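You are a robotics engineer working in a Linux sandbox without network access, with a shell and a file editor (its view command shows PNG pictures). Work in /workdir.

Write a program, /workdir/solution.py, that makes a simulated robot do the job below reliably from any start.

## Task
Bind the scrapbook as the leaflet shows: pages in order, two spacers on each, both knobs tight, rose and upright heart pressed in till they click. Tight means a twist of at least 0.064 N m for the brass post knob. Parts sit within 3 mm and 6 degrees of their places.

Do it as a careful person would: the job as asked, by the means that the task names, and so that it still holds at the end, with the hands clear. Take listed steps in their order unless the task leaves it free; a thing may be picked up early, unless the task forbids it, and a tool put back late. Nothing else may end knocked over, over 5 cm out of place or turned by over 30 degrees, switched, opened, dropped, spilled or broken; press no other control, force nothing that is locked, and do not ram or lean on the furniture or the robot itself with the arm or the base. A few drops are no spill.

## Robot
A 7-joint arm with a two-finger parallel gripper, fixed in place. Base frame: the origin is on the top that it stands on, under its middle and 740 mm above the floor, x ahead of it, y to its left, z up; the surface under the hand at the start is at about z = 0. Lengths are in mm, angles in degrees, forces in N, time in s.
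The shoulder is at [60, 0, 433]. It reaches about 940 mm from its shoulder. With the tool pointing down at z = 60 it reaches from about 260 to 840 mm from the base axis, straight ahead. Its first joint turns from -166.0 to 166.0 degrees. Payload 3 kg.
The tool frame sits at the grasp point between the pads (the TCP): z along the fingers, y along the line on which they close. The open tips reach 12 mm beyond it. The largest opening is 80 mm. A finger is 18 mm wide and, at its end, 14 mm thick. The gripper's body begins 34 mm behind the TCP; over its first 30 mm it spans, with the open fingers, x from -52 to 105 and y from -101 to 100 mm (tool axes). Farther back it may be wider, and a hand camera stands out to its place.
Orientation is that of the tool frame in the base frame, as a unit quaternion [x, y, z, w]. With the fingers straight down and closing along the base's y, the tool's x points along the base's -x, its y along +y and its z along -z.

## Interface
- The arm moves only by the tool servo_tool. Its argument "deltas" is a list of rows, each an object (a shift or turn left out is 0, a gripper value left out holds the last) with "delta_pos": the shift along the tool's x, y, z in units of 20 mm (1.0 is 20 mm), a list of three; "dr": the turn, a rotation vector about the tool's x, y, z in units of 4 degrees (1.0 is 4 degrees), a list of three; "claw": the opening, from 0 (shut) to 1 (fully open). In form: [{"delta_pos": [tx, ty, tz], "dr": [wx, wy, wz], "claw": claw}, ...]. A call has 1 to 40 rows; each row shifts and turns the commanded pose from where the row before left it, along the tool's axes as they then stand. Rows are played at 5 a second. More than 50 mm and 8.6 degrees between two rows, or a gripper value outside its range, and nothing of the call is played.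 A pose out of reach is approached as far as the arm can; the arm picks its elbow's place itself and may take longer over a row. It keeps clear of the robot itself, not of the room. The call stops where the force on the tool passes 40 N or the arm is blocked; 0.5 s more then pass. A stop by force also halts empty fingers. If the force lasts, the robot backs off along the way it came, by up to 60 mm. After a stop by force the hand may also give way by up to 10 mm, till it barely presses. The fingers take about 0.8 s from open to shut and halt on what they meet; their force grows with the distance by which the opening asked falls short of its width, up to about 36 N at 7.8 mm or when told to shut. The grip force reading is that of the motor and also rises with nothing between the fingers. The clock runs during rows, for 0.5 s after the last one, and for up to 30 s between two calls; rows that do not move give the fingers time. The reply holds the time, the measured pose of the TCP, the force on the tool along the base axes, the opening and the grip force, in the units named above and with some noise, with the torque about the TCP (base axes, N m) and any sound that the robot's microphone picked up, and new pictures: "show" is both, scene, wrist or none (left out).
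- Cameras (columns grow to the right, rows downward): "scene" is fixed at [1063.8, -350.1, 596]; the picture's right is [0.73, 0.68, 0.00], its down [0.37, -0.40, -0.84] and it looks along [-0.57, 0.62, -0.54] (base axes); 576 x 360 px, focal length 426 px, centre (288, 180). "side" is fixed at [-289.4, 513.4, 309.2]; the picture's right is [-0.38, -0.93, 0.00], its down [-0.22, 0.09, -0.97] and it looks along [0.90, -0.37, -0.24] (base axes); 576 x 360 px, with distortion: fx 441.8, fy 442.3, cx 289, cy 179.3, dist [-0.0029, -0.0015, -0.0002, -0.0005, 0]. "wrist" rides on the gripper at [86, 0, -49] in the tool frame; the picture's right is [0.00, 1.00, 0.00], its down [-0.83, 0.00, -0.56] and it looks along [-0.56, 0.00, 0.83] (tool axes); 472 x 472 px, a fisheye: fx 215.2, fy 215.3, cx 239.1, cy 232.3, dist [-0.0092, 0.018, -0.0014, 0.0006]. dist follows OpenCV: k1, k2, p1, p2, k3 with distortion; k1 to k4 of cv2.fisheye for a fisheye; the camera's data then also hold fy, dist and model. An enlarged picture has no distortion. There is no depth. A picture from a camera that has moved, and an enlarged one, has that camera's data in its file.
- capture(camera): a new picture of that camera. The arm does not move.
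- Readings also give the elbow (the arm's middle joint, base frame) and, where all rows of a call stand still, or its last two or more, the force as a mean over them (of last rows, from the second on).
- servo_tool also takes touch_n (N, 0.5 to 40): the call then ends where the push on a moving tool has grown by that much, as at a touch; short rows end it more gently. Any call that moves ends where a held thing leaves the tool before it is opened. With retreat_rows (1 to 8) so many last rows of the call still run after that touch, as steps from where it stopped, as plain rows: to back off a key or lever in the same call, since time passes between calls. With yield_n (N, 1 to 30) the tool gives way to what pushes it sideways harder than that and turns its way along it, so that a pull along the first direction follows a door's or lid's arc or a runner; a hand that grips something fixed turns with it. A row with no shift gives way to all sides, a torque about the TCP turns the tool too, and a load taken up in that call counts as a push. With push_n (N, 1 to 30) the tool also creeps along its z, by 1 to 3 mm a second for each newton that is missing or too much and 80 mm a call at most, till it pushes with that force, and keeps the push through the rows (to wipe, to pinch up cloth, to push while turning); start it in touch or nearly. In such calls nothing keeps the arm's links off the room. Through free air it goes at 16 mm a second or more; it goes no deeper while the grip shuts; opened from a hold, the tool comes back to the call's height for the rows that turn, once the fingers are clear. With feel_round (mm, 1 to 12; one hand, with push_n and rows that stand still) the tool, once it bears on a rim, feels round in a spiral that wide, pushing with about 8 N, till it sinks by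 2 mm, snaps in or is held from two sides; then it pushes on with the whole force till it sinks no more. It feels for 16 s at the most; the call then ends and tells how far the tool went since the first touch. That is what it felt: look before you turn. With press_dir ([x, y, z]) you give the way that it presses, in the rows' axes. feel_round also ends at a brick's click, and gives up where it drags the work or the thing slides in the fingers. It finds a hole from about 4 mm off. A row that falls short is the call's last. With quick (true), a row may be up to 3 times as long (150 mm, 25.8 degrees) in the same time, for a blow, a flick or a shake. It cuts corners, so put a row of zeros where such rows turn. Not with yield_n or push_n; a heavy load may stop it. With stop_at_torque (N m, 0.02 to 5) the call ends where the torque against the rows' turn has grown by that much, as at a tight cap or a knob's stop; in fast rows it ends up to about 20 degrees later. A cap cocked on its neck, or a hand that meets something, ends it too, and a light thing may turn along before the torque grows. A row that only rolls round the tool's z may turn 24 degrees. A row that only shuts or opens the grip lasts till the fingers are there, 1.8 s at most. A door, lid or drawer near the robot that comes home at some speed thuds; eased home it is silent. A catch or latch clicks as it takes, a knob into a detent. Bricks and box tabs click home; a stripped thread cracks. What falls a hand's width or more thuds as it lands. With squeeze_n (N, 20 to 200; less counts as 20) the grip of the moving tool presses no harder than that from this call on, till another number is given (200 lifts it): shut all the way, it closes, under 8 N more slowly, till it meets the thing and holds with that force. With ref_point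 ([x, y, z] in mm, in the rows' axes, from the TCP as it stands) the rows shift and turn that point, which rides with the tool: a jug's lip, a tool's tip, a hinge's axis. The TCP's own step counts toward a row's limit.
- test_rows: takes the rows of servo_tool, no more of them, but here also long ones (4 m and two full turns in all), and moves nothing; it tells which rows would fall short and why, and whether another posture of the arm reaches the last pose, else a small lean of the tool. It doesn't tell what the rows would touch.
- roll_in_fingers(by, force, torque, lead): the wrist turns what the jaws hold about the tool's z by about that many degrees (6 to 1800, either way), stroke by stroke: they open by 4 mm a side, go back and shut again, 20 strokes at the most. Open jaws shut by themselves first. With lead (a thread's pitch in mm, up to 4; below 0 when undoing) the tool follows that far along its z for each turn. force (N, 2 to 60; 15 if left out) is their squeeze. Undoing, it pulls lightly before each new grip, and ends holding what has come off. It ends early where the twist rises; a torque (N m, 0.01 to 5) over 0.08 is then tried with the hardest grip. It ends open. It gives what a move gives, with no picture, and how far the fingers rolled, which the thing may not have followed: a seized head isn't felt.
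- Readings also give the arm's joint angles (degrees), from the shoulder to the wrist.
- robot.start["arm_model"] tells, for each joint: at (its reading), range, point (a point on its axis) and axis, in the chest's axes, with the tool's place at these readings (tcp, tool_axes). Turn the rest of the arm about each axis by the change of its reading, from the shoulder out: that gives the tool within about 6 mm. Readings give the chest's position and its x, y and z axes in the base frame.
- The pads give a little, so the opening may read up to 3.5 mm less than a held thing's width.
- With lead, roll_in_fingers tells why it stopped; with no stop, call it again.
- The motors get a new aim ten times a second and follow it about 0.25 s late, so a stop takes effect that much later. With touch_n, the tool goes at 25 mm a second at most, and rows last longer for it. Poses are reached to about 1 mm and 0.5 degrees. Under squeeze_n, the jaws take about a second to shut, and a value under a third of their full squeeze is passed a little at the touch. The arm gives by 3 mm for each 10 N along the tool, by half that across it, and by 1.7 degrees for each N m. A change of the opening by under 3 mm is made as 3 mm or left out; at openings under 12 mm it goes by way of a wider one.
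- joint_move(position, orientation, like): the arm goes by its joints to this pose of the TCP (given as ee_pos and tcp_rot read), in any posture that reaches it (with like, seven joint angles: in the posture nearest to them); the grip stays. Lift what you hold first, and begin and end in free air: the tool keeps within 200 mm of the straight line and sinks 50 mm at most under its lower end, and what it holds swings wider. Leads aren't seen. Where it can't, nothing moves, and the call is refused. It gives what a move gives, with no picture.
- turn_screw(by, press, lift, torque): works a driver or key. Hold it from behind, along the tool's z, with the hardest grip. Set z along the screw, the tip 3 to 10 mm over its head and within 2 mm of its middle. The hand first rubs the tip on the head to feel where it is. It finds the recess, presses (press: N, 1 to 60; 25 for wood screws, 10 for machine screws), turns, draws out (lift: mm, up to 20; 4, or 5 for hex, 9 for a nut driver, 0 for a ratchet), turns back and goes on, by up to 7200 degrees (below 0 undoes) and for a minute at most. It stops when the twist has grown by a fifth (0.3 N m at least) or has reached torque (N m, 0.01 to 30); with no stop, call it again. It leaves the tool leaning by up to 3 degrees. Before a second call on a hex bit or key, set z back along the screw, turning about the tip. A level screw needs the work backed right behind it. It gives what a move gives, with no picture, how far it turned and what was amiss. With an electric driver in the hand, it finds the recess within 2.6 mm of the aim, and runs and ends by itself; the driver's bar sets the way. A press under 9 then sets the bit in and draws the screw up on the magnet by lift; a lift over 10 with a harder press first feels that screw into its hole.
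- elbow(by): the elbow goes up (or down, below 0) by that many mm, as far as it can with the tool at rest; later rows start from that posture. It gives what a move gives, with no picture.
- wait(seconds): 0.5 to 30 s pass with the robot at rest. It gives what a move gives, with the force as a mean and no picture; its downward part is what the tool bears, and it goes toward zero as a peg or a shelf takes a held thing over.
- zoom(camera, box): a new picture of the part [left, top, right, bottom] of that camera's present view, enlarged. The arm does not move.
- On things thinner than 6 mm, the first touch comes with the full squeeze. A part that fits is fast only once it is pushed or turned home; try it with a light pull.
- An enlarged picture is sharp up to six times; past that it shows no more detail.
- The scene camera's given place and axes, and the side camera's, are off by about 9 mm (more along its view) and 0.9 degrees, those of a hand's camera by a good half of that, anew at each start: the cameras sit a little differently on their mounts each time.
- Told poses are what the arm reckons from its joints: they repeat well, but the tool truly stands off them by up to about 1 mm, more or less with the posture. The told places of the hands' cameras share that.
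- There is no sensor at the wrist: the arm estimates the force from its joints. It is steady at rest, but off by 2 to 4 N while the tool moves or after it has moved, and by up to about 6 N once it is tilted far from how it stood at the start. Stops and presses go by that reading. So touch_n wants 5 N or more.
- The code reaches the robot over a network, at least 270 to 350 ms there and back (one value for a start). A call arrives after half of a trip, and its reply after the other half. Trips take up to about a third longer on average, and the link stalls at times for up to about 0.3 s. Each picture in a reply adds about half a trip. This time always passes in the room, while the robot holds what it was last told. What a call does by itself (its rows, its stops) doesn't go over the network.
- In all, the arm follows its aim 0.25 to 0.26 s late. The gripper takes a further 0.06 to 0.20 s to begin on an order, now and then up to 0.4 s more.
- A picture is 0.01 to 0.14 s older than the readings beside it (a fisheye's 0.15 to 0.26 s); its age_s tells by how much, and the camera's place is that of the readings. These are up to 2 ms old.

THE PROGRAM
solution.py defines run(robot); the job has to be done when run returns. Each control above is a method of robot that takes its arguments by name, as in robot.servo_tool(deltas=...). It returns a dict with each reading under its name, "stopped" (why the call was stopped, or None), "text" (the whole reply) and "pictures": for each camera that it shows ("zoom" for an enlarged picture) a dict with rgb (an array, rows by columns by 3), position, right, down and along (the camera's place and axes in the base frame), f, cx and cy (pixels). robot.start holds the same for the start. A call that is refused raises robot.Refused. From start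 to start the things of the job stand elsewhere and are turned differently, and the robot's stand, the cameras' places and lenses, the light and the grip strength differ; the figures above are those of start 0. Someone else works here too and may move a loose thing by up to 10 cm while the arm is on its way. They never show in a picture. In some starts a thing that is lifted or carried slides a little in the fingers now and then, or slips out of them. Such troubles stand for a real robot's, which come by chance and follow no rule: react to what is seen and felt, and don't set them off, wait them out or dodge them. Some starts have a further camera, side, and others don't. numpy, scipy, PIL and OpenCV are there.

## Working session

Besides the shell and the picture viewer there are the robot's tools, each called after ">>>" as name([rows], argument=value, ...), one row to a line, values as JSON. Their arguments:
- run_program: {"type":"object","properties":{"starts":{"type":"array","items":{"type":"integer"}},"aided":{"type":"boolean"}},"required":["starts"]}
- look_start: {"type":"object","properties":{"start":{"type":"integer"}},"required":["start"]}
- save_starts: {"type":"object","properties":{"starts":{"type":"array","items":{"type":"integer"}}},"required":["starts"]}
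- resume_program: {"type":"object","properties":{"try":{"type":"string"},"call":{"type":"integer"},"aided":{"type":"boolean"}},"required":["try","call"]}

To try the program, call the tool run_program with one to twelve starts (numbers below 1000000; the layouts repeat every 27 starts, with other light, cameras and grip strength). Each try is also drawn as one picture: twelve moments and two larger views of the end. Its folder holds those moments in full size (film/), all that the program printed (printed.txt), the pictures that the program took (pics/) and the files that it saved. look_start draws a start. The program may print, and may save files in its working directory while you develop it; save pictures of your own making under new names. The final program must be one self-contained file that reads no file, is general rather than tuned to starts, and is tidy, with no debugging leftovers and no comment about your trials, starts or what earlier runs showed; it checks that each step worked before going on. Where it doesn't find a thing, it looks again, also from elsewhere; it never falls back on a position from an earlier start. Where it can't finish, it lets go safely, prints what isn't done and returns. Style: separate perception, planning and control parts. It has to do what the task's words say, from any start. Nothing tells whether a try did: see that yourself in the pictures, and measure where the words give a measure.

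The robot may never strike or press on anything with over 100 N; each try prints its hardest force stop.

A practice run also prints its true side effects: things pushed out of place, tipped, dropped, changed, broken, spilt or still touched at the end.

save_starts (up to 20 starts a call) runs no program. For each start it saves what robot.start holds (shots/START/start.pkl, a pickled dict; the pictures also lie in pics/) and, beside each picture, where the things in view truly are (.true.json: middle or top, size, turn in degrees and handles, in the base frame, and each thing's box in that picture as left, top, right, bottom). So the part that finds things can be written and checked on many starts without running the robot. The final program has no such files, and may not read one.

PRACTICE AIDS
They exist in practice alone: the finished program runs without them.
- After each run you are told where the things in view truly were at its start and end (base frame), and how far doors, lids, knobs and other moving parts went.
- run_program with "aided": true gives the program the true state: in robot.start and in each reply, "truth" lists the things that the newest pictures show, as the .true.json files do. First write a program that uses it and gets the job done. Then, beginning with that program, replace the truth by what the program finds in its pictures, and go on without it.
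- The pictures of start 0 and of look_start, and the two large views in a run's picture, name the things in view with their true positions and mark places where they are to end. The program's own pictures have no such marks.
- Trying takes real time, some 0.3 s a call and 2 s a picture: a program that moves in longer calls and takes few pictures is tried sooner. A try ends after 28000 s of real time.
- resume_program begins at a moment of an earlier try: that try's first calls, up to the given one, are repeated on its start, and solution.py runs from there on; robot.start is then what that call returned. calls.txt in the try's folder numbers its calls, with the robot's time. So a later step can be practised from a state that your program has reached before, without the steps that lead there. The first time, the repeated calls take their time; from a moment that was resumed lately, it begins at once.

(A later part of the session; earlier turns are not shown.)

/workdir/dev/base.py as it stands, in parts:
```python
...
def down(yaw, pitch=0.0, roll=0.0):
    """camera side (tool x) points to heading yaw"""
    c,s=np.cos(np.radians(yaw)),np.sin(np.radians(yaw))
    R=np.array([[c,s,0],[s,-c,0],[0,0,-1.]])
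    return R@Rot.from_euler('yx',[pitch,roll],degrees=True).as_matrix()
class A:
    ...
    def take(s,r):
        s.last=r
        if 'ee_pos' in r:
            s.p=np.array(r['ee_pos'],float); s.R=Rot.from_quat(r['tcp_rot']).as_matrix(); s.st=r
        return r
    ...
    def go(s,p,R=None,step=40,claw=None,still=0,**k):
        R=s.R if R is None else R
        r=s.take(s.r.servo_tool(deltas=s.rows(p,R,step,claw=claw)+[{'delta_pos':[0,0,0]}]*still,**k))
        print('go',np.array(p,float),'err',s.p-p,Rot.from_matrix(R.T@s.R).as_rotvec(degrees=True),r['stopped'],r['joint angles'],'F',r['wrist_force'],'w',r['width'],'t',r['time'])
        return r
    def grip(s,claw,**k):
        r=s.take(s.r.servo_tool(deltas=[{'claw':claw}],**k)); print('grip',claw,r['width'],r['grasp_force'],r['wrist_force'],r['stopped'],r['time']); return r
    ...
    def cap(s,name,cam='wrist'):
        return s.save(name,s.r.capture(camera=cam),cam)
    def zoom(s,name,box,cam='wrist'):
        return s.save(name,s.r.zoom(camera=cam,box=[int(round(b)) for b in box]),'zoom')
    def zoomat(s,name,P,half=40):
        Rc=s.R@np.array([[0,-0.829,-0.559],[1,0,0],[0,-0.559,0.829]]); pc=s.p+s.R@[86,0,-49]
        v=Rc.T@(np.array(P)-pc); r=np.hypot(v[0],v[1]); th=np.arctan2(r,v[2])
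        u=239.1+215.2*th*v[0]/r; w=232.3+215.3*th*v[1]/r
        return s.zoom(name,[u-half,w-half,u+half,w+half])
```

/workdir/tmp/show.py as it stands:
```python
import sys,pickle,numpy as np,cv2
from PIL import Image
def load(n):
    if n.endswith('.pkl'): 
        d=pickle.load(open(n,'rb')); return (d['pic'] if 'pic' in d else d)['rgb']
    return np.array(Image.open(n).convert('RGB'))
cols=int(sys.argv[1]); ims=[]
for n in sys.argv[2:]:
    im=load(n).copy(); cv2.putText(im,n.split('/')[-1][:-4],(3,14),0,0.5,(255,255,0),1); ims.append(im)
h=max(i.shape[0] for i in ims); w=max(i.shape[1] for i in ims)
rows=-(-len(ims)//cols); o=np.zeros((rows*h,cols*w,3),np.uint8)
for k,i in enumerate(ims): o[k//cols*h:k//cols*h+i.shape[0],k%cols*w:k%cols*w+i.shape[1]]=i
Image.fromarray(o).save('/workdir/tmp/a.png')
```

>>> run_program(starts=[4], aided=true)

```text
start 4: the program crashed; ended at 61 s after 43 calls; force stops 0; side effects: none; picture: runs/006_start4/film.png
truly, at the start (base frame, mm): pink album page middle [314.0, 311.0, 16.0], turned 0.0 degrees; pearl spacer middle [419.0, 73.0, 4.0], turned 103.0 degrees; pearl spacer middle [545.0, 63.0, 4.0], turned -49.0 degrees; green album page middle [868.0, 141.0, 16.0], turned -2.0 degrees; pearl spacer middle [413.0, 232.0, 15.0], turned -67.0 degrees; pearl spacer middle [661.0, 224.0, 15.0], turned 129.0 degrees; yellow album page middle [314.0, 183.0, 16.0], turned 0.0 degrees; pearl spacer middle [449.0, 340.0, 15.0], turned 26.0 degrees; pearl spacer middle [447.0, 203.0, 15.0], turned 22.0 degrees; blue album page middle [831.0, 320.0, 16.0], turned -83.0 degrees; pearl spacer middle [281.0, 408.0, 4.0], turned 111.0 degrees; pearl spacer middle [329.0, 398.0, 4.0], turned -44.0 degrees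; front cover middle [570.0, 321.0, 17.0], turned 0.0 degrees; brass post knob middle [698.0, 155.0, 19.0], turned 0.0 degrees; brass post knob middle [698.0, 210.0, 19.0], turned 0.0 degrees; red paper rose middle [699.0, 275.0, 28.0], turned 0.0 degrees
truly, at the end (base frame, mm): pink album page middle [314.0, 311.0, 16.0], turned 0.0 degrees; pearl spacer middle [419.0, 73.0, 4.0], turned 103.0 degrees; pearl spacer middle [545.0, 63.0, 4.0], turned -49.0 degrees; green album page middle [868.0, 141.0, 16.0], turned -2.0 degrees; pearl spacer middle [413.0, 232.0, 15.0], turned -67.0 degrees; pearl spacer middle [661.0, 224.0, 15.0], turned 129.0 degrees; yellow album page middle [314.0, 183.0, 16.0], turned 0.0 degrees; pearl spacer middle [449.0, 340.0, 15.0], turned 26.0 degrees; pearl spacer middle [447.0, 203.0, 15.0], turned 22.0 degrees; blue album page middle [831.0, 320.0, 16.0], turned -83.0 degrees; pearl spacer middle [281.0, 408.0, 4.0], turned 111.0 degrees; pearl spacer middle [329.0, 398.0, 4.0], turned -44.0 degrees; front cover middle [570.0, 321.0, 17.0], turned 0.0 degrees; brass post knob middle [698.0, 155.0, 19.0], turned 0.0 degrees; brass post knob middle [698.0, 210.0, 19.0], turned 0.0 degrees; red paper rose middle [699.0, 275.0, 28.0], turned 0.0 degrees
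.5, 32.0, -38.9] F [-0.5, 1.5, 0.7] w 79.9 t 36.5
go [690.   397.93 120.43] err [0.2  0.07 0.17] [-0.   -0.32  0.16] None [14.8, 63.5, 25.2, 70.6, -28.7, 51.8, -44.5] F [0.2, 0.8, 0.6] w 79.9 t 39.0
go [690.   304.51  45.56] err [-0.5  -0.81  0.44] [-0.   -0.16  0.16] None [7.6, 64.6, 21.9, 81.1, -31.1, 40.4, -47.8] F [-0.7, 1.4, 1.4] w 79.9 t 41.4
go [699.   254.51  50.56] err [0.2  0.49 1.04] [ 0.    0.16 -0.32] None [3.2, 62.2, 21.6, 84.9, -31.3, 39.1, -51.3] F [0.2, 1.1, -0.8] w 79.9 t 43.6
go [699.   347.93 125.43] err [ 0.6   0.67 -0.83] [-0.08  0.08  0.32] None [10.4, 59.6, 24.3, 77.1, -28.1, 49.3, -47.2] F [0.6, 0.8, -1.3] w 79.9 t 46.0
go [685.   287.93 120.43] err [ 0.4  -0.43 -0.23] [ 0.08  0.24 -0.16] None [3.1, 53.9, 25.2, 89.9, -30.6, 43.2, -48.3] F [-0.2, 1.3, 0.3] w 79.9 t 48.1
go [685.   194.51  45.56] err [-0.5  -0.11  0.04] [-0.24 -0.08  0.16] None [-3.1, 58.5, 21.3, 94.0, -33.1, 34.1, -53.1] F [1.2, 1.8, -0.6] w 79.9 t 50.5
go [703.59 325.    54.56] err [0.21 0.5  0.14] [-0.23  0.23  0.  ] None [1.5, 71.8, 35.3, 72.9, -46.5, 49.5, -131.8] F [0.0, 0.6, 0.9] w 79.9 t 54.7
go [676.41 325.    54.56] err [13.89 -0.5   0.34] [-0.77  0.   92.92] None [-17.8, 95.2, 72.8, 75.4, -91.0, 71.5, -208.5] F [0.2, 0.9, 0.8] w 79.9 t 58.8
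go [493.42 210.    76.  ] err [196.98 114.7  -20.8 ] [-0.77 -0.13 92.92] None [-17.8, 95.2, 72.8, 75.4, -91.0, 71.5, -208.5] F [0.2, 1.0, 0.7] w 79.9 t 60.4
Traceback (most recent call last):
  File "solution.py", line 76, in run
    look('p0',[520,210,60],180,130,ang=60,half=90)
    ~~~~^^^^^^^^^^^^^^^^^^^^^^^^^^^^^^^^^^^^^^^^^^
  File "solution.py", line 54, in look
    return a.zoomat(name,P,half)
           ~~~~~~~~^^^^^^^^^^^^^
  File "solution.py", line 45, in zoomat
    return s.zoom(name,[u-half,w-half,u+half,w+half])
           ~~~~~~^^^^^^^^^^^^^^^^^^^^^^^^^^^^^^^^^^^^
  File "solution.py", line 40, in zoom
    return s.save(name,s.r.zoom(camera=cam,box=[int(round(b)) for b in box]),'zoom')
                       ~~~~~~~~^^^^^^^^^^^^^^^^^^^^^^^^^^^^^^^^^^^^^^^^^^^^^
Refused: -5 is not a number from 0 to 472
```

```bash
cd /workdir; cat runs/006_start4/printed.txt; cd runs/006_start4; python3 ../../tmp/show.py 4 h0.pkl h1.pkl h2.pkl h3.pkl r0.pkl r1.pkl k0.pkl k1.pkl p0.pkl y0.pkl cov0.pkl top.pkl
```

```text
go [570. 150. 220.] err [ 0.7 -0.4  0.7] [0.   0.11 0.11] None [1.6, 17.7, 14.2, 130.9, -8.0, 32.1, 22.0] F [-0.8, 0.3, 0.9] w 79.9 t 3.5
go [604.24 210.   164.19] err [0.36 1.2  0.41] [ 0.    0.11 -0.  ] None [8.6, 31.5, 12.1, 118.9, -12.3, 30.8, 29.6] F [-0.5, -0.1, 0.6] w 79.9 t 6.1
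go [527.44 210.   124.21] err [-0.04 -0.   -0.51] [-0.   -0.23  0.11] None [12.4, 29.6, 9.7, 132.4, -15.0, 18.8, 35.2] F [0.9, 0.6, 1.1] w 79.9 t 8.4
go [582.44 222.44 158.94] err [-0.14 -0.04  0.36] [ 0.06  0.15 -0.03] None [-0.2, 32.0, 21.9, 121.8, -23.4, 30.2, -5.9] F [-0.4, 0.1, 0.4] w 79.9 t 11.4
go [570.   227.6  158.94] err [ 0.    0.2  -0.64] [-0.   -0.16 -0.08] None [-7.9, 33.5, 30.0, 123.0, -32.0, 31.2, -44.3] F [-0.4, 0.0, 1.7] w 79.9 t 14.4
go [570.   262.96 149.65] err [-0.1  -0.36 -0.25] [ 0.4  -0.13  0.05] None [7.0, 36.8, 23.4, 113.2, -39.0, 46.5, -32.2] F [-0.3, 1.4, 0.4] w 79.9 t 16.6
go [570.   191.04 158.76] err [-0.1   0.46 -0.16] [-0.34  0.05 -0.12] None [-26.4, 36.3, 40.5, 129.4, -22.2, 21.1, -61.6] F [0.7, 1.5, 0.2] w 79.9 t 19.2
go [557.56 222.44 158.94] err [ 0.64 -1.04  1.06] [ 0.21 -0.09 -0.08] None [-17.3, 35.1, 38.5, 125.0, -40.8, 32.9, -83.3] F [-0.3, 1.1, 0.8] w 79.9 t 22.2
go [552.4  210.   158.94] err [-0.2   1.   -0.74] [-0.23 -0.11  0.11] None [-25.9, 38.6, 46.0, 125.7, -49.6, 36.3, -123.2] F [0.3, 1.0, 0.4] w 79.9 t 25.1
go [529.15 210.   227.05] err [-0.25 -0.2   0.35] [-0.11 -0.11  0.23] None [-36.1, 27.6, 58.3, 132.5, -38.9, 39.1, -128.7] F [-1.0, -0.1, -1.1] w 79.9 t 27.3
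go [552.4  174.04 154.2 ] err [ 0.4  -0.04 -0.  ] [ 0.06  0.08 -0.24] None [-40.8, 42.9, 50.3, 131.5, -44.3, 23.9, -137.9] F [-0.6, 0.8, 0.3] w 79.9 t 29.7
go [501.43 321.   170.24] err [-0.03  0.4  -0.14] [-0.23 -0.11  0.23] None [-11.9, 37.3, 45.7, 124.3, -46.2, 37.2, -112.7] F [-0.6, 0.0, 0.1] w 79.9 t 32.3
go [570.   292.28 134.83] err [ 0.7   0.12 -0.03] [ 0.08 -0.08 -0.32] None [1.8, 39.5, 26.7, 115.7, -32.5, 32.0, -38.9] F [-0.5, 1.5, 0.7] w 79.9 t 36.5
go [690.   397.93 120.43] err [0.2  0.07 0.17] [-0.   -0.32  0.16] None [14.8, 63.5, 25.2, 70.6, -28.7, 51.8, -44.5] F [0.2, 0.8, 0.6] w 79.9 t 39.0
go [690.   304.51  45.56] err [-0.5  -0.81  0.44] [-0.   -0.16  0.16] None [7.6, 64.6, 21.9, 81.1, -31.1, 40.4, -47.8] F [-0.7, 1.4, 1.4] w 79.9 t 41.4
go [699.   254.51  50.56] err [0.2  0.49 1.04] [ 0.    0.16 -0.32] None [3.2, 62.2, 21.6, 84.9, -31.3, 39.1, -51.3] F [0.2, 1.1, -0.8] w 79.9 t 43.6
go [699.   347.93 125.43] err [ 0.6   0.67 -0.83] [-0.08  0.08  0.32] None [10.4, 59.6, 24.3, 77.1, -28.1, 49.3, -47.2] F [0.6, 0.8, -1.3] w 79.9 t 46.0
go [685.   287.93 120.43] err [ 0.4  -0.43 -0.23] [ 0.08  0.24 -0.16] None [3.1, 53.9, 25.2, 89.9, -30.6, 43.2, -48.3] F [-0.2, 1.3, 0.3] w 79.9 t 48.1
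go [685.   194.51  45.56] err [-0.5  -0.11  0.04] [-0.24 -0.08  0.16] None [-3.1, 58.5, 21.3, 94.0, -33.1, 34.1, -53.1] F [1.2, 1.8, -0.6] w 79.9 t 50.5
go [703.59 325.    54.56] err [0.21 0.5  0.14] [-0.23  0.23  0.  ] None [1.5, 71.8, 35.3, 72.9, -46.5, 49.5, -131.8] F [0.0, 0.6, 0.9] w 79.9 t 54.7
go [676.41 325.    54.56] err [13.89 -0.5   0.34] [-0.77  0.   92.92] None [-17.8, 95.2, 72.8, 75.4, -91.0, 71.5, -208.5] F [0.2, 0.9, 0.8] w 79.9 t 58.8
go [493.42 210.    76.  ] err [196.98 114.7  -20.8 ] [-0.77 -0.13 92.92] None [-17.8, 95.2, 72.8, 75.4, -91.0, 71.5, -208.5] F [0.2, 1.0, 0.7] w 79.9 t 60.4
Traceback (most recent call last):
  File "solution.py", line 76, in run
    look('p0',[520,210,60],180,130,ang=60,half=90)
    ~~~~^^^^^^^^^^^^^^^^^^^^^^^^^^^^^^^^^^^^^^^^^^
  File "solution.py", line 54, in look
    return a.zoomat(name,P,half)
           ~~~~~~~~^^^^^^^^^^^^^
  File "solution.py", line 45, in zoomat
    return s.zoom(name,[u-half,w-half,u+half,w+half])
           ~~~~~~^^^^^^^^^^^^^^^^^^^^^^^^^^^^^^^^^^^^
  File "solution.py", line 40, in zoom
    return s.save(name,s.r.zoom(camera=cam,box=[int(round(b)) for b in box]),'zoom')
                       ~~~~~~~~^^^^^^^^^^^^^^^^^^^^^^^^^^^^^^^^^^^^^^^^^^^^^
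Refused: -5 is not a number from 0 to 472Traceback (most recent call last):
  File "/workdir/runs/006_start4/../../tmp/show.py", line 9, in <module>
    im=load(n).copy(); cv2.putText(im,n.split('/')[-1][:-4],(3,14),0,0.5,(255,255,0),1); ims.append(im)
       ~~~~^^^
  File "/workdir/runs/006_start4/../../tmp/show.py", line 5, in load
    d=pickle.load(open(n,'rb')); return (d['pic'] if 'pic' in d else d)['rgb']
                  ~~~~^^^^^^^^
FileNotFoundError: [Errno 2] No such file or directory: 'p0.pkl'
```

View /workdir/tmp/a.png

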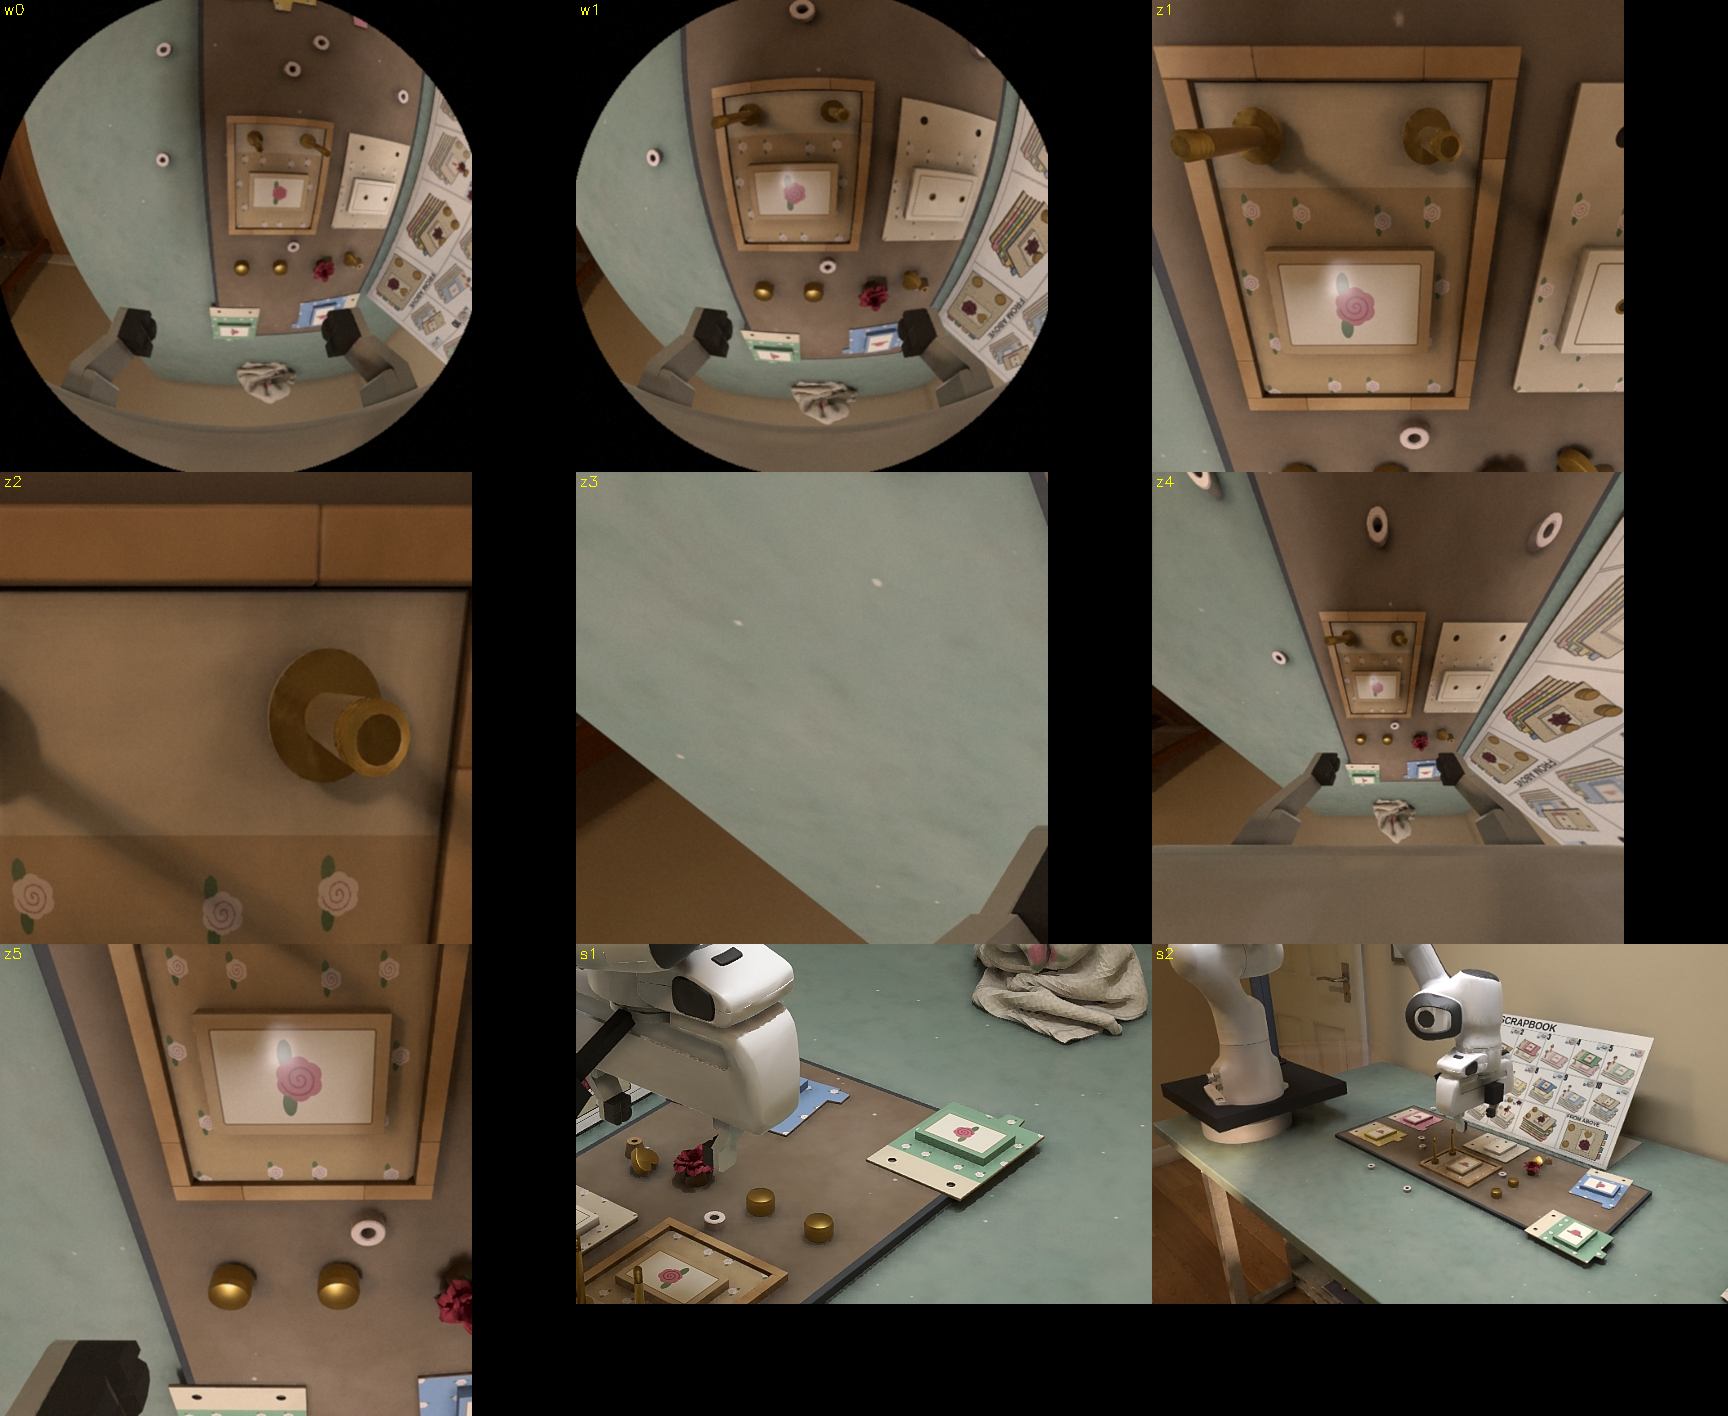

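```bash
cd /workdir/runs/006_start4; python3 ../../tmp/show.py 4 h0.pkl h1.pkl h2.pkl cov0.pkl r0.pkl r1.pkl k0.pkl k1.pkl
```

```text
(no output)
```

View /workdir/tmp/a.png

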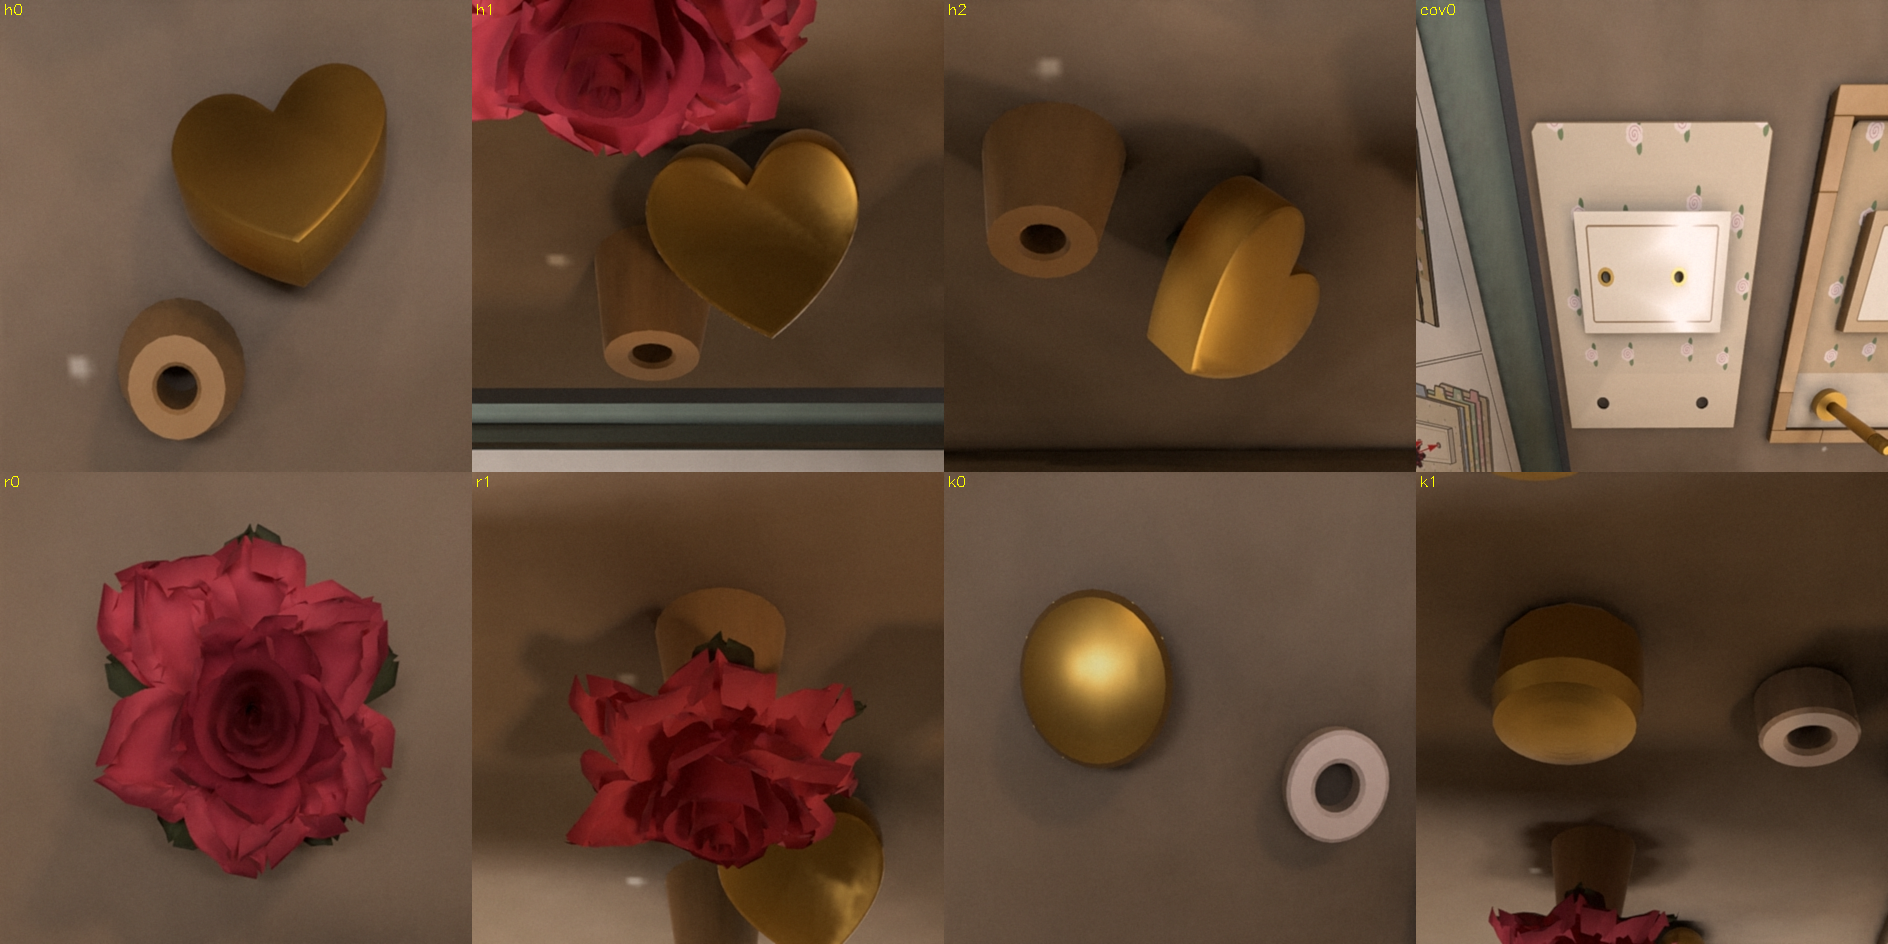

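```bash
cd /workdir; cat > dev/ba.py <<'E'
import pickle, numpy as np, cv2, sys, itertools, time
from scipy.spatial.transform import Rotation as Rot
from scipy.optimize import least_squares
np.set_printoptions(precision=3, suppress=True, linewidth=160)
def L(n): return pickle.load(open(n+'.pkl','rb'))
def axes(p):
    M=np.array([p['right'],p['down'],p['along']]).T
    u,_,v=np.linalg.svd(M); return u@v
def feats(p):
    g=cv2.cvtColor(p['rgb'],cv2.COLOR_RGB2GRAY)
    g=cv2.createCLAHE(3.0,(4,4)).apply(g)
    k,d=cv2.SIFT_create(contrastThreshold=0.02,enable_precise_upscale=True).detectAndCompute(g,None)
    uv=np.array([x.pt for x in k])
    r=np.c_[(uv[:,0]+OFF-p['cx'])/p['f'],(uv[:,1]+OFF-p['cy'])/p['f'],np.ones(len(uv))]
    return r/np.linalg.norm(r,axis=1)[:,None],d
OFF=float(sys.argv[2]) if len(sys.argv)>2 else 0.5
if __name__=='__main__':
    d=sys.argv[1]
    V=[L(f'{d}/c{i}') for i in range(10)]
    for v in V: print(v['R'].T@(v['pic']['position']-v['p']), Rot.from_matrix(v['R'].T@axes(v['pic'])).as_euler('zyx',degrees=True))
    F=[feats(v['pic']) for v in V]
    C=np.array([v['pic']['position'] for v in V]); A=np.array([axes(v['pic']) for v in V])
    M=[]
    for i,j in itertools.combinations(range(len(V)),2):
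        for m,n in cv2.BFMatcher().knnMatch(F[i][1],F[j][1],k=2):
            if m.distance<0.75*n.distance: M.append((i,j,*F[i][0][m.queryIdx],*F[j][0][m.trainIdx]))
    M=np.array(M); I=M[:,0].astype(int); J=M[:,1].astype(int)
    def res(x,full=False):
        dR=Rot.from_rotvec(x[3:6],degrees=True).as_matrix()
        c=C+A@x[:3]; a=A@dR
        u=np.einsum('nij,nj->ni',a[I],M[:,2:5]); v=np.einsum('nij,nj->ni',a[J],M[:,5:8])
        n=np.cross(u,v); s=np.linalg.norm(n,axis=1); b=c[J]-c[I]
        gap=(b*n).sum(1)/s
        t=(np.cross(b,v)*n).sum(1)/s**2
        if full: return gap,c[I]+u*t[:,None]
        return gap
    x=np.zeros(6)
    for sc in (2,0.5,0.15):
        x=least_squares(res,x,loss='cauchy',f_scale=sc).x
        g,P=res(x,True); print(x,len(g),(abs(g)<0.5).sum(),np.median(abs(g)))
    ok=abs(g)<0.5
    print(np.histogram(P[ok,2],bins=np.arange(8,32,1.0)))
    for i,j in itertools.combinations(range(len(V)),2):
        k=(I==i)&(J==j)&(abs(g)<1.5)
        if k.sum()>5: print(i,j,k.sum(),'%.2f %.2f'%(np.median(g[k]),np.median(abs(g[k]-np.median(g[k])))),end=' | ')
E
python3 dev/ba.py runs/006_start4 0.5; echo;  python3 dev/ba.py runs/006_start4 0 | sed -n 11,13p
```

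```text
[ 85.398   0.    -48.829] [ 90.051 -34.31   -0.029]
[ 85.404   0.229 -49.442] [ 90.017 -34.185  -0.072]
[ 85.476  -0.506 -48.976] [ 90.096 -34.39    0.075]
[ 86.063  -0.778 -49.143] [ 90.029 -34.191   0.077]
[ 85.977  -0.323 -49.075] [ 90.117 -34.286   0.053]
[ 85.81   -0.628 -49.213] [ 90.049 -34.187   0.086]
[ 86.122  -0.417 -48.93 ] [ 90.076 -34.227   0.097]
[ 86.502   0.022 -48.973] [ 90.06  -34.122   0.166]
[ 86.502  -0.249 -48.873] [ 89.929 -34.11    0.007]
[ 86.671   0.173 -48.7  ] [ 90.032 -34.222   0.145]
[-2.013  0.247 25.43   2.389  0.954 -1.019] 3901 1082 1.7975953624884715
[-0.884 -1.763 10.237  0.613  0.307 -0.108] 3901 1710 1.0849274710427501
[-0.451 -1.991  9.453  0.489  0.165 -0.039] 3901 1716 1.069452606500173
(array([  5,   4,  10,  15,  17,  46, 353, 415, 156, 117, 101,  36,  17,  21, 121, 185,  31,   3,   2,   0,   1,   2,   0]), array([ 8.,  9., 10., 11., 12., 13., 14., 15., 16., 17., 18., 19., 20., 21., 22., 23., 24., 25., 26., 27., 28., 29., 30., 31.]))
0 1 35 -0.01 0.11 | 0 2 76 0.04 0.10 | 0 3 32 -0.22 0.11 | 0 4 40 -0.05 0.08 | 0 5 21 -0.27 0.13 | 0 6 15 -0.24 0.13 | 0 7 26 -0.00 0.13 | 0 8 31 0.07 0.08 | 0 9 6 -0.23 0.19 | 1 2 38 0.18 0.17 | 1 3 16 -0.10 0.09 | 1 4 19 0.02 0.14 | 1 5 16 0.08 0.14 | 1 6 12 -0.02 0.17 | 1 7 20 0.10 0.08 | 1 8 17 -0.00 0.15 | 1 9 10 0.07 0.38 | 2 3 62 -0.20 0.10 | 2 4 62 0.18 0.11 | 2 5 61 -0.23 0.09 | 2 6 57 -0.19 0.14 | 2 7 30 0.00 0.20 | 2 8 29 0.08 0.11 | 2 9 42 0.05 0.21 | 3 4 73 0.19 0.12 | 3 5 73 -0.15 0.11 | 3 6 76 0.12 0.09 | 3 7 54 0.23 0.11 | 3 8 44 0.21 0.10 | 3 9 44 0.15 0.14 | 4 5 35 0.05 0.10 | 4 6 54 -0.08 0.16 | 4 7 46 -0.03 0.14 | 4 8 54 -0.06 0.16 | 4 9 32 0.01 0.15 | 5 6 40 -0.18 0.18 | 5 7 42 -0.01 0.10 | 5 8 24 -0.13 0.18 | 5 9 33 -0.17 0.23 | 6 7 87 0.04 0.14 | 6 8 74 -0.15 0.12 | 6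 9 102 0.11 0.12 | 7 8 103 -0.05 0.13 | 7 9 101 0.14 0.09 | 8 9 60 -0.04 0.12 | 
[-1.986  0.339 25.212  2.337  1.002 -0.988] 3901 1075 1.771584231898812
[-0.848 -1.627 10.284  0.594  0.359 -0.095] 3901 1710 1.0838142043926666
[-0.324 -1.856  9.505  0.47   0.19  -0.024] 3901 1713 1.0616598061880913
```

```bash
cd /workdir; cat > dev/e3.py <<'E'
def run(robot):
    a=A(robot)
    def still(n=2):
        r=a.take(robot.servo_tool(deltas=[{'delta_pos':[0,0,0]}]*n)); print('  still',a.p,r['tcp_rot'],r['wrist_force'],r['time'])
    def wait():
        r=a.take(robot.wait(seconds=1)); print('  wait',a.p,r['tcp_rot'],r['wrist_force'],r['time'])
    def step(d,n=0):
        r=a.take(robot.servo_tool(deltas=[{'delta_pos':list(np.array(d)/20)}]+[{'delta_pos':[0,0,0]}]*n)); print('  step',d,a.p,r['tcp_rot'],r['wrist_force'],r['time'])
    a.go([570,150,220],down(180))
    wait();wait();still();still()
    for i in range(4): step([0.3,0,0])
    wait()
    for i in range(3): step([0,0.5,0])
    for i in range(2): step([0,-0.5,0],2)
    step([0,0,30]);wait();step([0,0,-30]);wait()
    step([40,0,0]);step([-40,0,0]);wait()
    def jm(p,R,like=None):
        k={} if like is None else {'like':like}
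        r=a.take(robot.joint_move(position=[float(x) for x in p],orientation=Rot.from_matrix(R).as_quat().tolist(),**k)); print('jm',p,a.p-p,r['joint angles'],r['time'],r['stopped']); return r
    print(jm([500,150,220],down(300),[17,10,0,130,0,30,-100])['text']); wait()
    def look(name,P,yaw,dist=170,pitch=0,roll=0,ang=15,half=95):
        R=down(yaw,pitch,roll)
        ray=R@np.array([-np.sin(np.radians(ang)),0,np.cos(np.radians(ang))])
        cam=np.array(P)-ray*dist
        a.go(cam-R@[86,0,-49],R,still=2)
        return a.zoomat(name,P,half)
    look('y0',[314,183,20],0,200,ang=15,half=90)
    look('y1',[314,183,20],0,200,ang=40,half=80)
    look('pk0',[314,311,20],0,200,ang=15,half=90)
    look('y2',[314,183,20],270,160,ang=55,half=100)
    a.go([400,200,160],down(270))
    look('p0',[523,210,55],270,150,ang=70,half=70)
    a.zoomat('p1',[523,182,70],40)
    a.go([470,200,160],down(225))
    look('p2',[523,210,55],180,130,ang=70,half=85,pitch=0)
    a.go([500,100,300],down(180))
    a.go([450,0,450],down(180,30))
    a.cap('top')
    a.zoom('sd',[100,0,340,150],'side')
    a.go([450,0,200],down(270))
    a.zoom('hand1',[220,60,412,180],'side')
    a.cap('hand2','scene')
    a.go([450,0,200],down(200))
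    a.zoom('hand3',[220,60,412,180],'side')
    a.grip(0.2)
    a.zoom('fing',[160,260,320,420])
E
cat dev/base.py dev/e3.py > solution.py
```

```text
(no output)
```

>>> run_program(starts=[4])

```text
start 4: the program ran to its end; ended at 78 s after 50 calls; force stops 1, the hardest at 40 N; side effects: none; picture: runs/007_start4/film.png
truly, at the start (base frame, mm): pink album page middle [314.0, 311.0, 16.0], turned 0.0 degrees; pearl spacer middle [419.0, 73.0, 4.0], turned 103.0 degrees; pearl spacer middle [545.0, 63.0, 4.0], turned -49.0 degrees; green album page middle [868.0, 141.0, 16.0], turned -2.0 degrees; pearl spacer middle [413.0, 232.0, 15.0], turned -67.0 degrees; pearl spacer middle [661.0, 224.0, 15.0], turned 129.0 degrees; yellow album page middle [314.0, 183.0, 16.0], turned 0.0 degrees; pearl spacer middle [449.0, 340.0, 15.0], turned 26.0 degrees; pearl spacer middle [447.0, 203.0, 15.0], turned 22.0 degrees; blue album page middle [831.0, 320.0, 16.0], turned -83.0 degrees; pearl spacer middle [281.0, 408.0, 4.0], turned 111.0 degrees; pearl spacer middle [329.0, 398.0, 4.0], turned -44.0 degrees; front cover middle [570.0, 321.0, 17.0], turned 0.0 degrees; brass post knob middle [698.0, 155.0, 19.0], turned 0.0 degrees; brass post knob middle [698.0, 210.0, 19.0], turned 0.0 degrees; red paper rose middle [699.0, 275.0, 28.0], turned 0.0 degrees
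truly, at the end (base frame, mm): pink album page middle [314.0, 311.0, 16.0], turned 0.0 degrees; pearl spacer middle [419.0, 73.0, 4.0], turned 103.0 degrees; pearl spacer middle [545.0, 63.0, 4.0], turned -49.0 degrees; green album page middle [868.0, 141.0, 16.0], turned -2.0 degrees; pearl spacer middle [413.0, 232.0, 15.0], turned -67.0 degrees; pearl spacer middle [661.0, 224.0, 15.0], turned 129.0 degrees; yellow album page middle [314.0, 183.0, 16.0], turned 0.0 degrees; pearl spacer middle [449.0, 340.0, 15.0], turned 26.0 degrees; pearl spacer middle [447.0, 203.0, 15.0], turned 22.0 degrees; blue album page middle [831.0, 320.0, 16.0], turned -83.0 degrees; pearl spacer middle [281.0, 408.0, 4.0], turned 111.0 degrees; pearl spacer middle [329.0, 398.0, 4.0], turned -44.0 degrees; front cover middle [570.0, 321.0, 17.0], turned 0.0 degrees; brass post knob middle [698.0, 155.0, 19.0], turned 0.0 degrees; brass post knob middle [698.0, 210.0, 19.0], turned 0.0 degrees; red paper rose middle [699.0, 275.0, 28.0], turned 0.0 degrees
, 220] [ 0.2 -0.4  0. ] [7.3, 9.0, 11.0, 144.5, -4.1, 26.5, -98.1] 36.2 None
time: 36.2
ee_pos: [500.2, 149.6, 220.0]
tcp_rot: [0.866, -0.501, 0.002, -0.001]
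wrist_force: [-0.7, 0.9, 1.2]
torque: [-0.17, 0.02, -0.04]
width: 79.9
grasp_force: 0.0
joint angles: [7.3, 9.0, 11.0, 144.5, -4.1, 26.5, -98.1]
elbow: [185.9, 31.9, 732.8]
chest position: [0.1, 0.1, 432.9]
chest axes: [[1.0, 0.0, 0.0], [0.0, 1.0, 0.0], [0.0, 0.0, 1.0]]
  wait [500.2 149.7 219.9] [0.866, -0.501, 0.002, -0.001] [-0.6, 1.0, 1.0] 38.0
go [279.76 183.   164.19] err [-0.56 -0.5   1.21] [ 0.11 -0.11  0.23] None [130.7, 12.1, -73.2, 169.9, 61.2, 13.4, -182.6] F [0.6, 1.7, -0.3] w 79.9 t 43.2
go [356.56 183.   124.21] err [ 0.14  0.8  -0.91] [ 0.11 -0.11 -0.34] None [99.3, 31.4, -50.1, 153.9, 79.4, 24.2, -205.0] F [-0.8, 0.6, 0.9] w 79.9 t 45.6
go [279.76 311.   164.19] err [-0.26  0.8   0.61] [-0.11 -0.11  0.11] None [127.5, 25.3, -60.2, 153.5, 59.7, 25.4, -167.4] F [0.3, -0.4, -0.1] w 79.9 t 48.2
go [314.   137.94  62.77] err [ 0.5  -1.24 -0.07] [ 0.41  0.08 -0.16] None [98.8, 45.4, -43.2, 154.4, 109.1, 30.7, -136.6] F [-0.4, 1.4, 0.7] w 79.9 t 52.4
go [400. 200. 160.] err [ 0.8  0.4 -0.3] [-0.49  0.16 -0.  ] None [106.7, 34.7, -63.7, 149.5, 68.0, 33.7, -106.7] F [0.7, 1.3, 0.4] w 79.9 t 54.6
go [523.   155.05  57.3 ] err [-39.6   14.05  33.  ] [-0.32  0.32 -0.08] stopped in row 5: the force on the tool passed its limit at 40 N (the readings are from after the stop); the commanded pose is now the measured one [82.8, 50.0, -49.9, 133.9, 77.7, 36.9, -119.7] F [0.2, -0.5, 2.5] w 79.9 t 56.4
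go [470. 200. 160.] err [ 0.   0.9 -0.3] [-0.17 -0.19 -0.03] None [97.9, 44.7, -63.6, 138.7, 69.9, 42.3, -65.7] F [0.2, -0.7, 0.5] w 79.9 t 59.5
go [486.84 210.    50.46] err [-0.64 -0.9  -0.06] [-0.23  0.11 -0.  ] None [86.4, 60.6, -49.3, 127.1, 85.9, 41.6, -27.8] F [0.9, 0.7, 0.5] w 79.9 t 61.9
go [500. 100. 300.] err [-0.3  1.4  0.8] [ 0.34 -0.11 -0.  ] None [108.2, 43.9, -95.5, 141.3, 53.7, 58.3, -24.9] F [-1.0, 0.0, 0.7] w 79.9 t 64.7
go [450.   0. 450.] err [0.2 0.1 0.4] [ 0.28 -0.34 -0.16] None [97.5, 35.7, -109.5, 122.0, 21.5, 101.3, -26.3] F [-0.9, 2.7, -0.7] w 79.9 t 66.6
go [450.   0. 200.] err [-0.9  0.6 -1.1] [-0.32  0.    0.16] None [69.2, 9.0, -64.0, 157.1, 23.3, 20.9, -106.4] F [-1.1, 1.9, 1.5] w 79.9 t 71.0
go [450.   0. 200.] err [0.2 0.4 0.9] [-0.34 -0.06  0.3 ] None [82.5, 17.7, -74.0, 155.2, 42.6, 26.1, -50.0] F [0.9, -0.1, 1.4] w 79.9 t 74.7
grip 0.2 15.8 0.1 [0.8, 0.0, 1.5] None 76.9
```

```bash
cd /workdir; cat runs/007_start4/printed.txt; cd runs/007_start4; python3 ../../tmp/show.py 4 y0.pkl y2.pkl p0.pkl p1.pkl p2.pkl top.pkl fing.pkl hand1.pkl
```

```text
go [570. 150. 220.] err [ 0.5 -0.8  0.9] [0.   0.11 0.11] None [1.6, 17.7, 14.2, 131.0, -8.0, 32.1, 22.0] F [0.0, 1.4, 0.8] w 79.9 t 3.5
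  wait [570.4 149.3 220.9] [0.0, 1.0, 0.0, -0.001] [0.2, 1.6, 0.9] 5.3
  wait [570.4 149.3 220.9] [0.0, 1.0, 0.0, -0.001] [0.1, 1.5, 0.9] 7.2
  still [570.7 150.9 220.6] [0.0, 1.0, 0.0, -0.001] [-0.3, 0.5, 0.7] 9.1
  still [570.7 150.8 220.7] [0.0, 1.0, 0.0, -0.001] [-0.4, 0.5, 0.8] 10.4
  step [0.3, 0, 0] [570.7 150.8 220.7] [0.0, 1.0, 0.0, -0.001] [-0.5, 0.6, 0.7] 11.4
  step [0.3, 0, 0] [570.7 150.8 220.7] [0.0, 1.0, 0.0, -0.001] [-0.4, 0.6, 0.9] 12.5
  step [0.3, 0, 0] [569.9 150.2 220.8] [0.001, 1.0, 0.0, -0.001] [-0.3, 1.0, 0.4] 13.6
  step [0.3, 0, 0] [569.9 150.3 220.7] [0.0, 1.0, 0.0, -0.001] [-0.2, 1.0, 0.5] 14.6
  wait [569.9 150.3 220.7] [0.0, 1.0, 0.0, -0.001] [-0.3, 1.0, 0.5] 16.5
  step [0, 0.5, 0] [569.2 151.  220.7] [0.0, 1.0, 0.0, -0.001] [-0.6, 0.3, 0.3] 17.5
  step [0, 0.5, 0] [569.9 151.5 220.5] [0.0, 1.0, 0.0, -0.001] [-0.4, 0.4, -0.2] 18.6
  step [0, 0.5, 0] [570.  151.5 220.6] [0.0, 1.0, 0.0, -0.001] [-0.5, 0.5, -0.1] 19.6
  step [0, -0.5, 0] [570.  151.5 220.6] [0.0, 1.0, 0.0, -0.001] [-0.6, 0.4, -0.3] 21.1
  step [0, -0.5, 0] [570.  151.5 220.6] [0.0, 1.0, 0.0, -0.001] [-0.7, 0.4, -0.2] 22.5
  step [0, 0, 30] [570.4 151.  191. ] [0.001, 1.0, 0.0, -0.001] [0.8, 0.8, 1.1] 23.6
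  wait [570.  151.1 190.9] [0.0, 1.0, 0.0, -0.001] [0.5, 0.6, 1.0] 25.4
  step [0, 0, -30] [569.2 150.9 221. ] [0.0, 1.0, 0.0, 0.0] [0.3, 1.2, 0.4] 26.5
  wait [569.3 150.7 220.7] [0.0, 1.0, 0.0, -0.001] [0.4, 1.4, -0.1] 28.3
  step [40, 0, 0] [529.3 150.9 220.6] [0.001, 1.0, 0.0, 0.001] [-0.1, 1.5, 0.1] 29.4
  step [-40, 0, 0] [569.5 151.7 220.7] [0.0, 1.0, 0.0, -0.003] [0.5, -0.4, 0.4] 30.4
  wait [569.3 151.5 220.9] [0.0, 1.0, 0.0, -0.001] [0.9, 0.2, 0.8] 32.3
jm [500, 150, 220] [ 0.2 -0.4  0. ] [7.3, 9.0, 11.0, 144.5, -4.1, 26.5, -98.1] 36.2 None
time: 36.2
ee_pos: [500.2, 149.6, 220.0]
tcp_rot: [0.866, -0.501, 0.002, -0.001]
wrist_force: [-0.7, 0.9, 1.2]
torque: [-0.17, 0.02, -0.04]
width: 79.9
grasp_force: 0.0
joint angles: [7.3, 9.0, 11.0, 144.5, -4.1, 26.5, -98.1]
elbow: [185.9, 31.9, 732.8]
chest position: [0.1, 0.1, 432.9]
chest axes: [[1.0, 0.0, 0.0], [0.0, 1.0, 0.0], [0.0, 0.0, 1.0]]
  wait [500.2 149.7 219.9] [0.866, -0.501, 0.002, -0.001] [-0.6, 1.0, 1.0] 38.0
go [279.76 183.   164.19] err [-0.56 -0.5   1.21] [ 0.11 -0.11  0.23] None [130.7, 12.1, -73.2, 169.9, 61.2, 13.4, -182.6] F [0.6, 1.7, -0.3] w 79.9 t 43.2
go [356.56 183.   124.21] err [ 0.14  0.8  -0.91] [ 0.11 -0.11 -0.34] None [99.3, 31.4, -50.1, 153.9, 79.4, 24.2, -205.0] F [-0.8, 0.6, 0.9] w 79.9 t 45.6
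go [279.76 311.   164.19] err [-0.26  0.8   0.61] [-0.11 -0.11  0.11] None [127.5, 25.3, -60.2, 153.5, 59.7, 25.4, -167.4] F [0.3, -0.4, -0.1] w 79.9 t 48.2
go [314.   137.94  62.77] err [ 0.5  -1.24 -0.07] [ 0.41  0.08 -0.16] None [98.8, 45.4, -43.2, 154.4, 109.1, 30.7, -136.6] F [-0.4, 1.4, 0.7] w 79.9 t 52.4
go [400. 200. 160.] err [ 0.8  0.4 -0.3] [-0.49  0.16 -0.  ] None [106.7, 34.7, -63.7, 149.5, 68.0, 33.7, -106.7] F [0.7, 1.3, 0.4] w 79.9 t 54.6
go [523.   155.05  57.3 ] err [-39.6   14.05  33.  ] [-0.32  0.32 -0.08] stopped in row 5: the force on the tool passed its limit at 40 N (the readings are from after the stop); the commanded pose is now the measured one [82.8, 50.0, -49.9, 133.9, 77.7, 36.9, -119.7] F [0.2, -0.5, 2.5] w 79.9 t 56.4
go [470. 200. 160.] err [ 0.   0.9 -0.3] [-0.17 -0.19 -0.03] None [97.9, 44.7, -63.6, 138.7, 69.9, 42.3, -65.7] F [0.2, -0.7, 0.5] w 79.9 t 59.5
go [486.84 210.    50.46] err [-0.64 -0.9  -0.06] [-0.23  0.11 -0.  ] None [86.4, 60.6, -49.3, 127.1, 85.9, 41.6, -27.8] F [0.9, 0.7, 0.5] w 79.9 t 61.9
go [500. 100. 300.] err [-0.3  1.4  0.8] [ 0.34 -0.11 -0.  ] None [108.2, 43.9, -95.5, 141.3, 53.7, 58.3, -24.9] F [-1.0, 0.0, 0.7] w 79.9 t 64.7
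go [450.   0. 450.] err [0.2 0.1 0.4] [ 0.28 -0.34 -0.16] None [97.5, 35.7, -109.5, 122.0, 21.5, 101.3, -26.3] F [-0.9, 2.7, -0.7] w 79.9 t 66.6
go [450.   0. 200.] err [-0.9  0.6 -1.1] [-0.32  0.    0.16] None [69.2, 9.0, -64.0, 157.1, 23.3, 20.9, -106.4] F [-1.1, 1.9, 1.5] w 79.9 t 71.0
go [450.   0. 200.] err [0.2 0.4 0.9] [-0.34 -0.06  0.3 ] None [82.5, 17.7, -74.0, 155.2, 42.6, 26.1, -50.0] F [0.9, -0.1, 1.4] w 79.9 t 74.7
grip 0.2 15.8 0.1 [0.8, 0.0, 1.5] None 76.9
```

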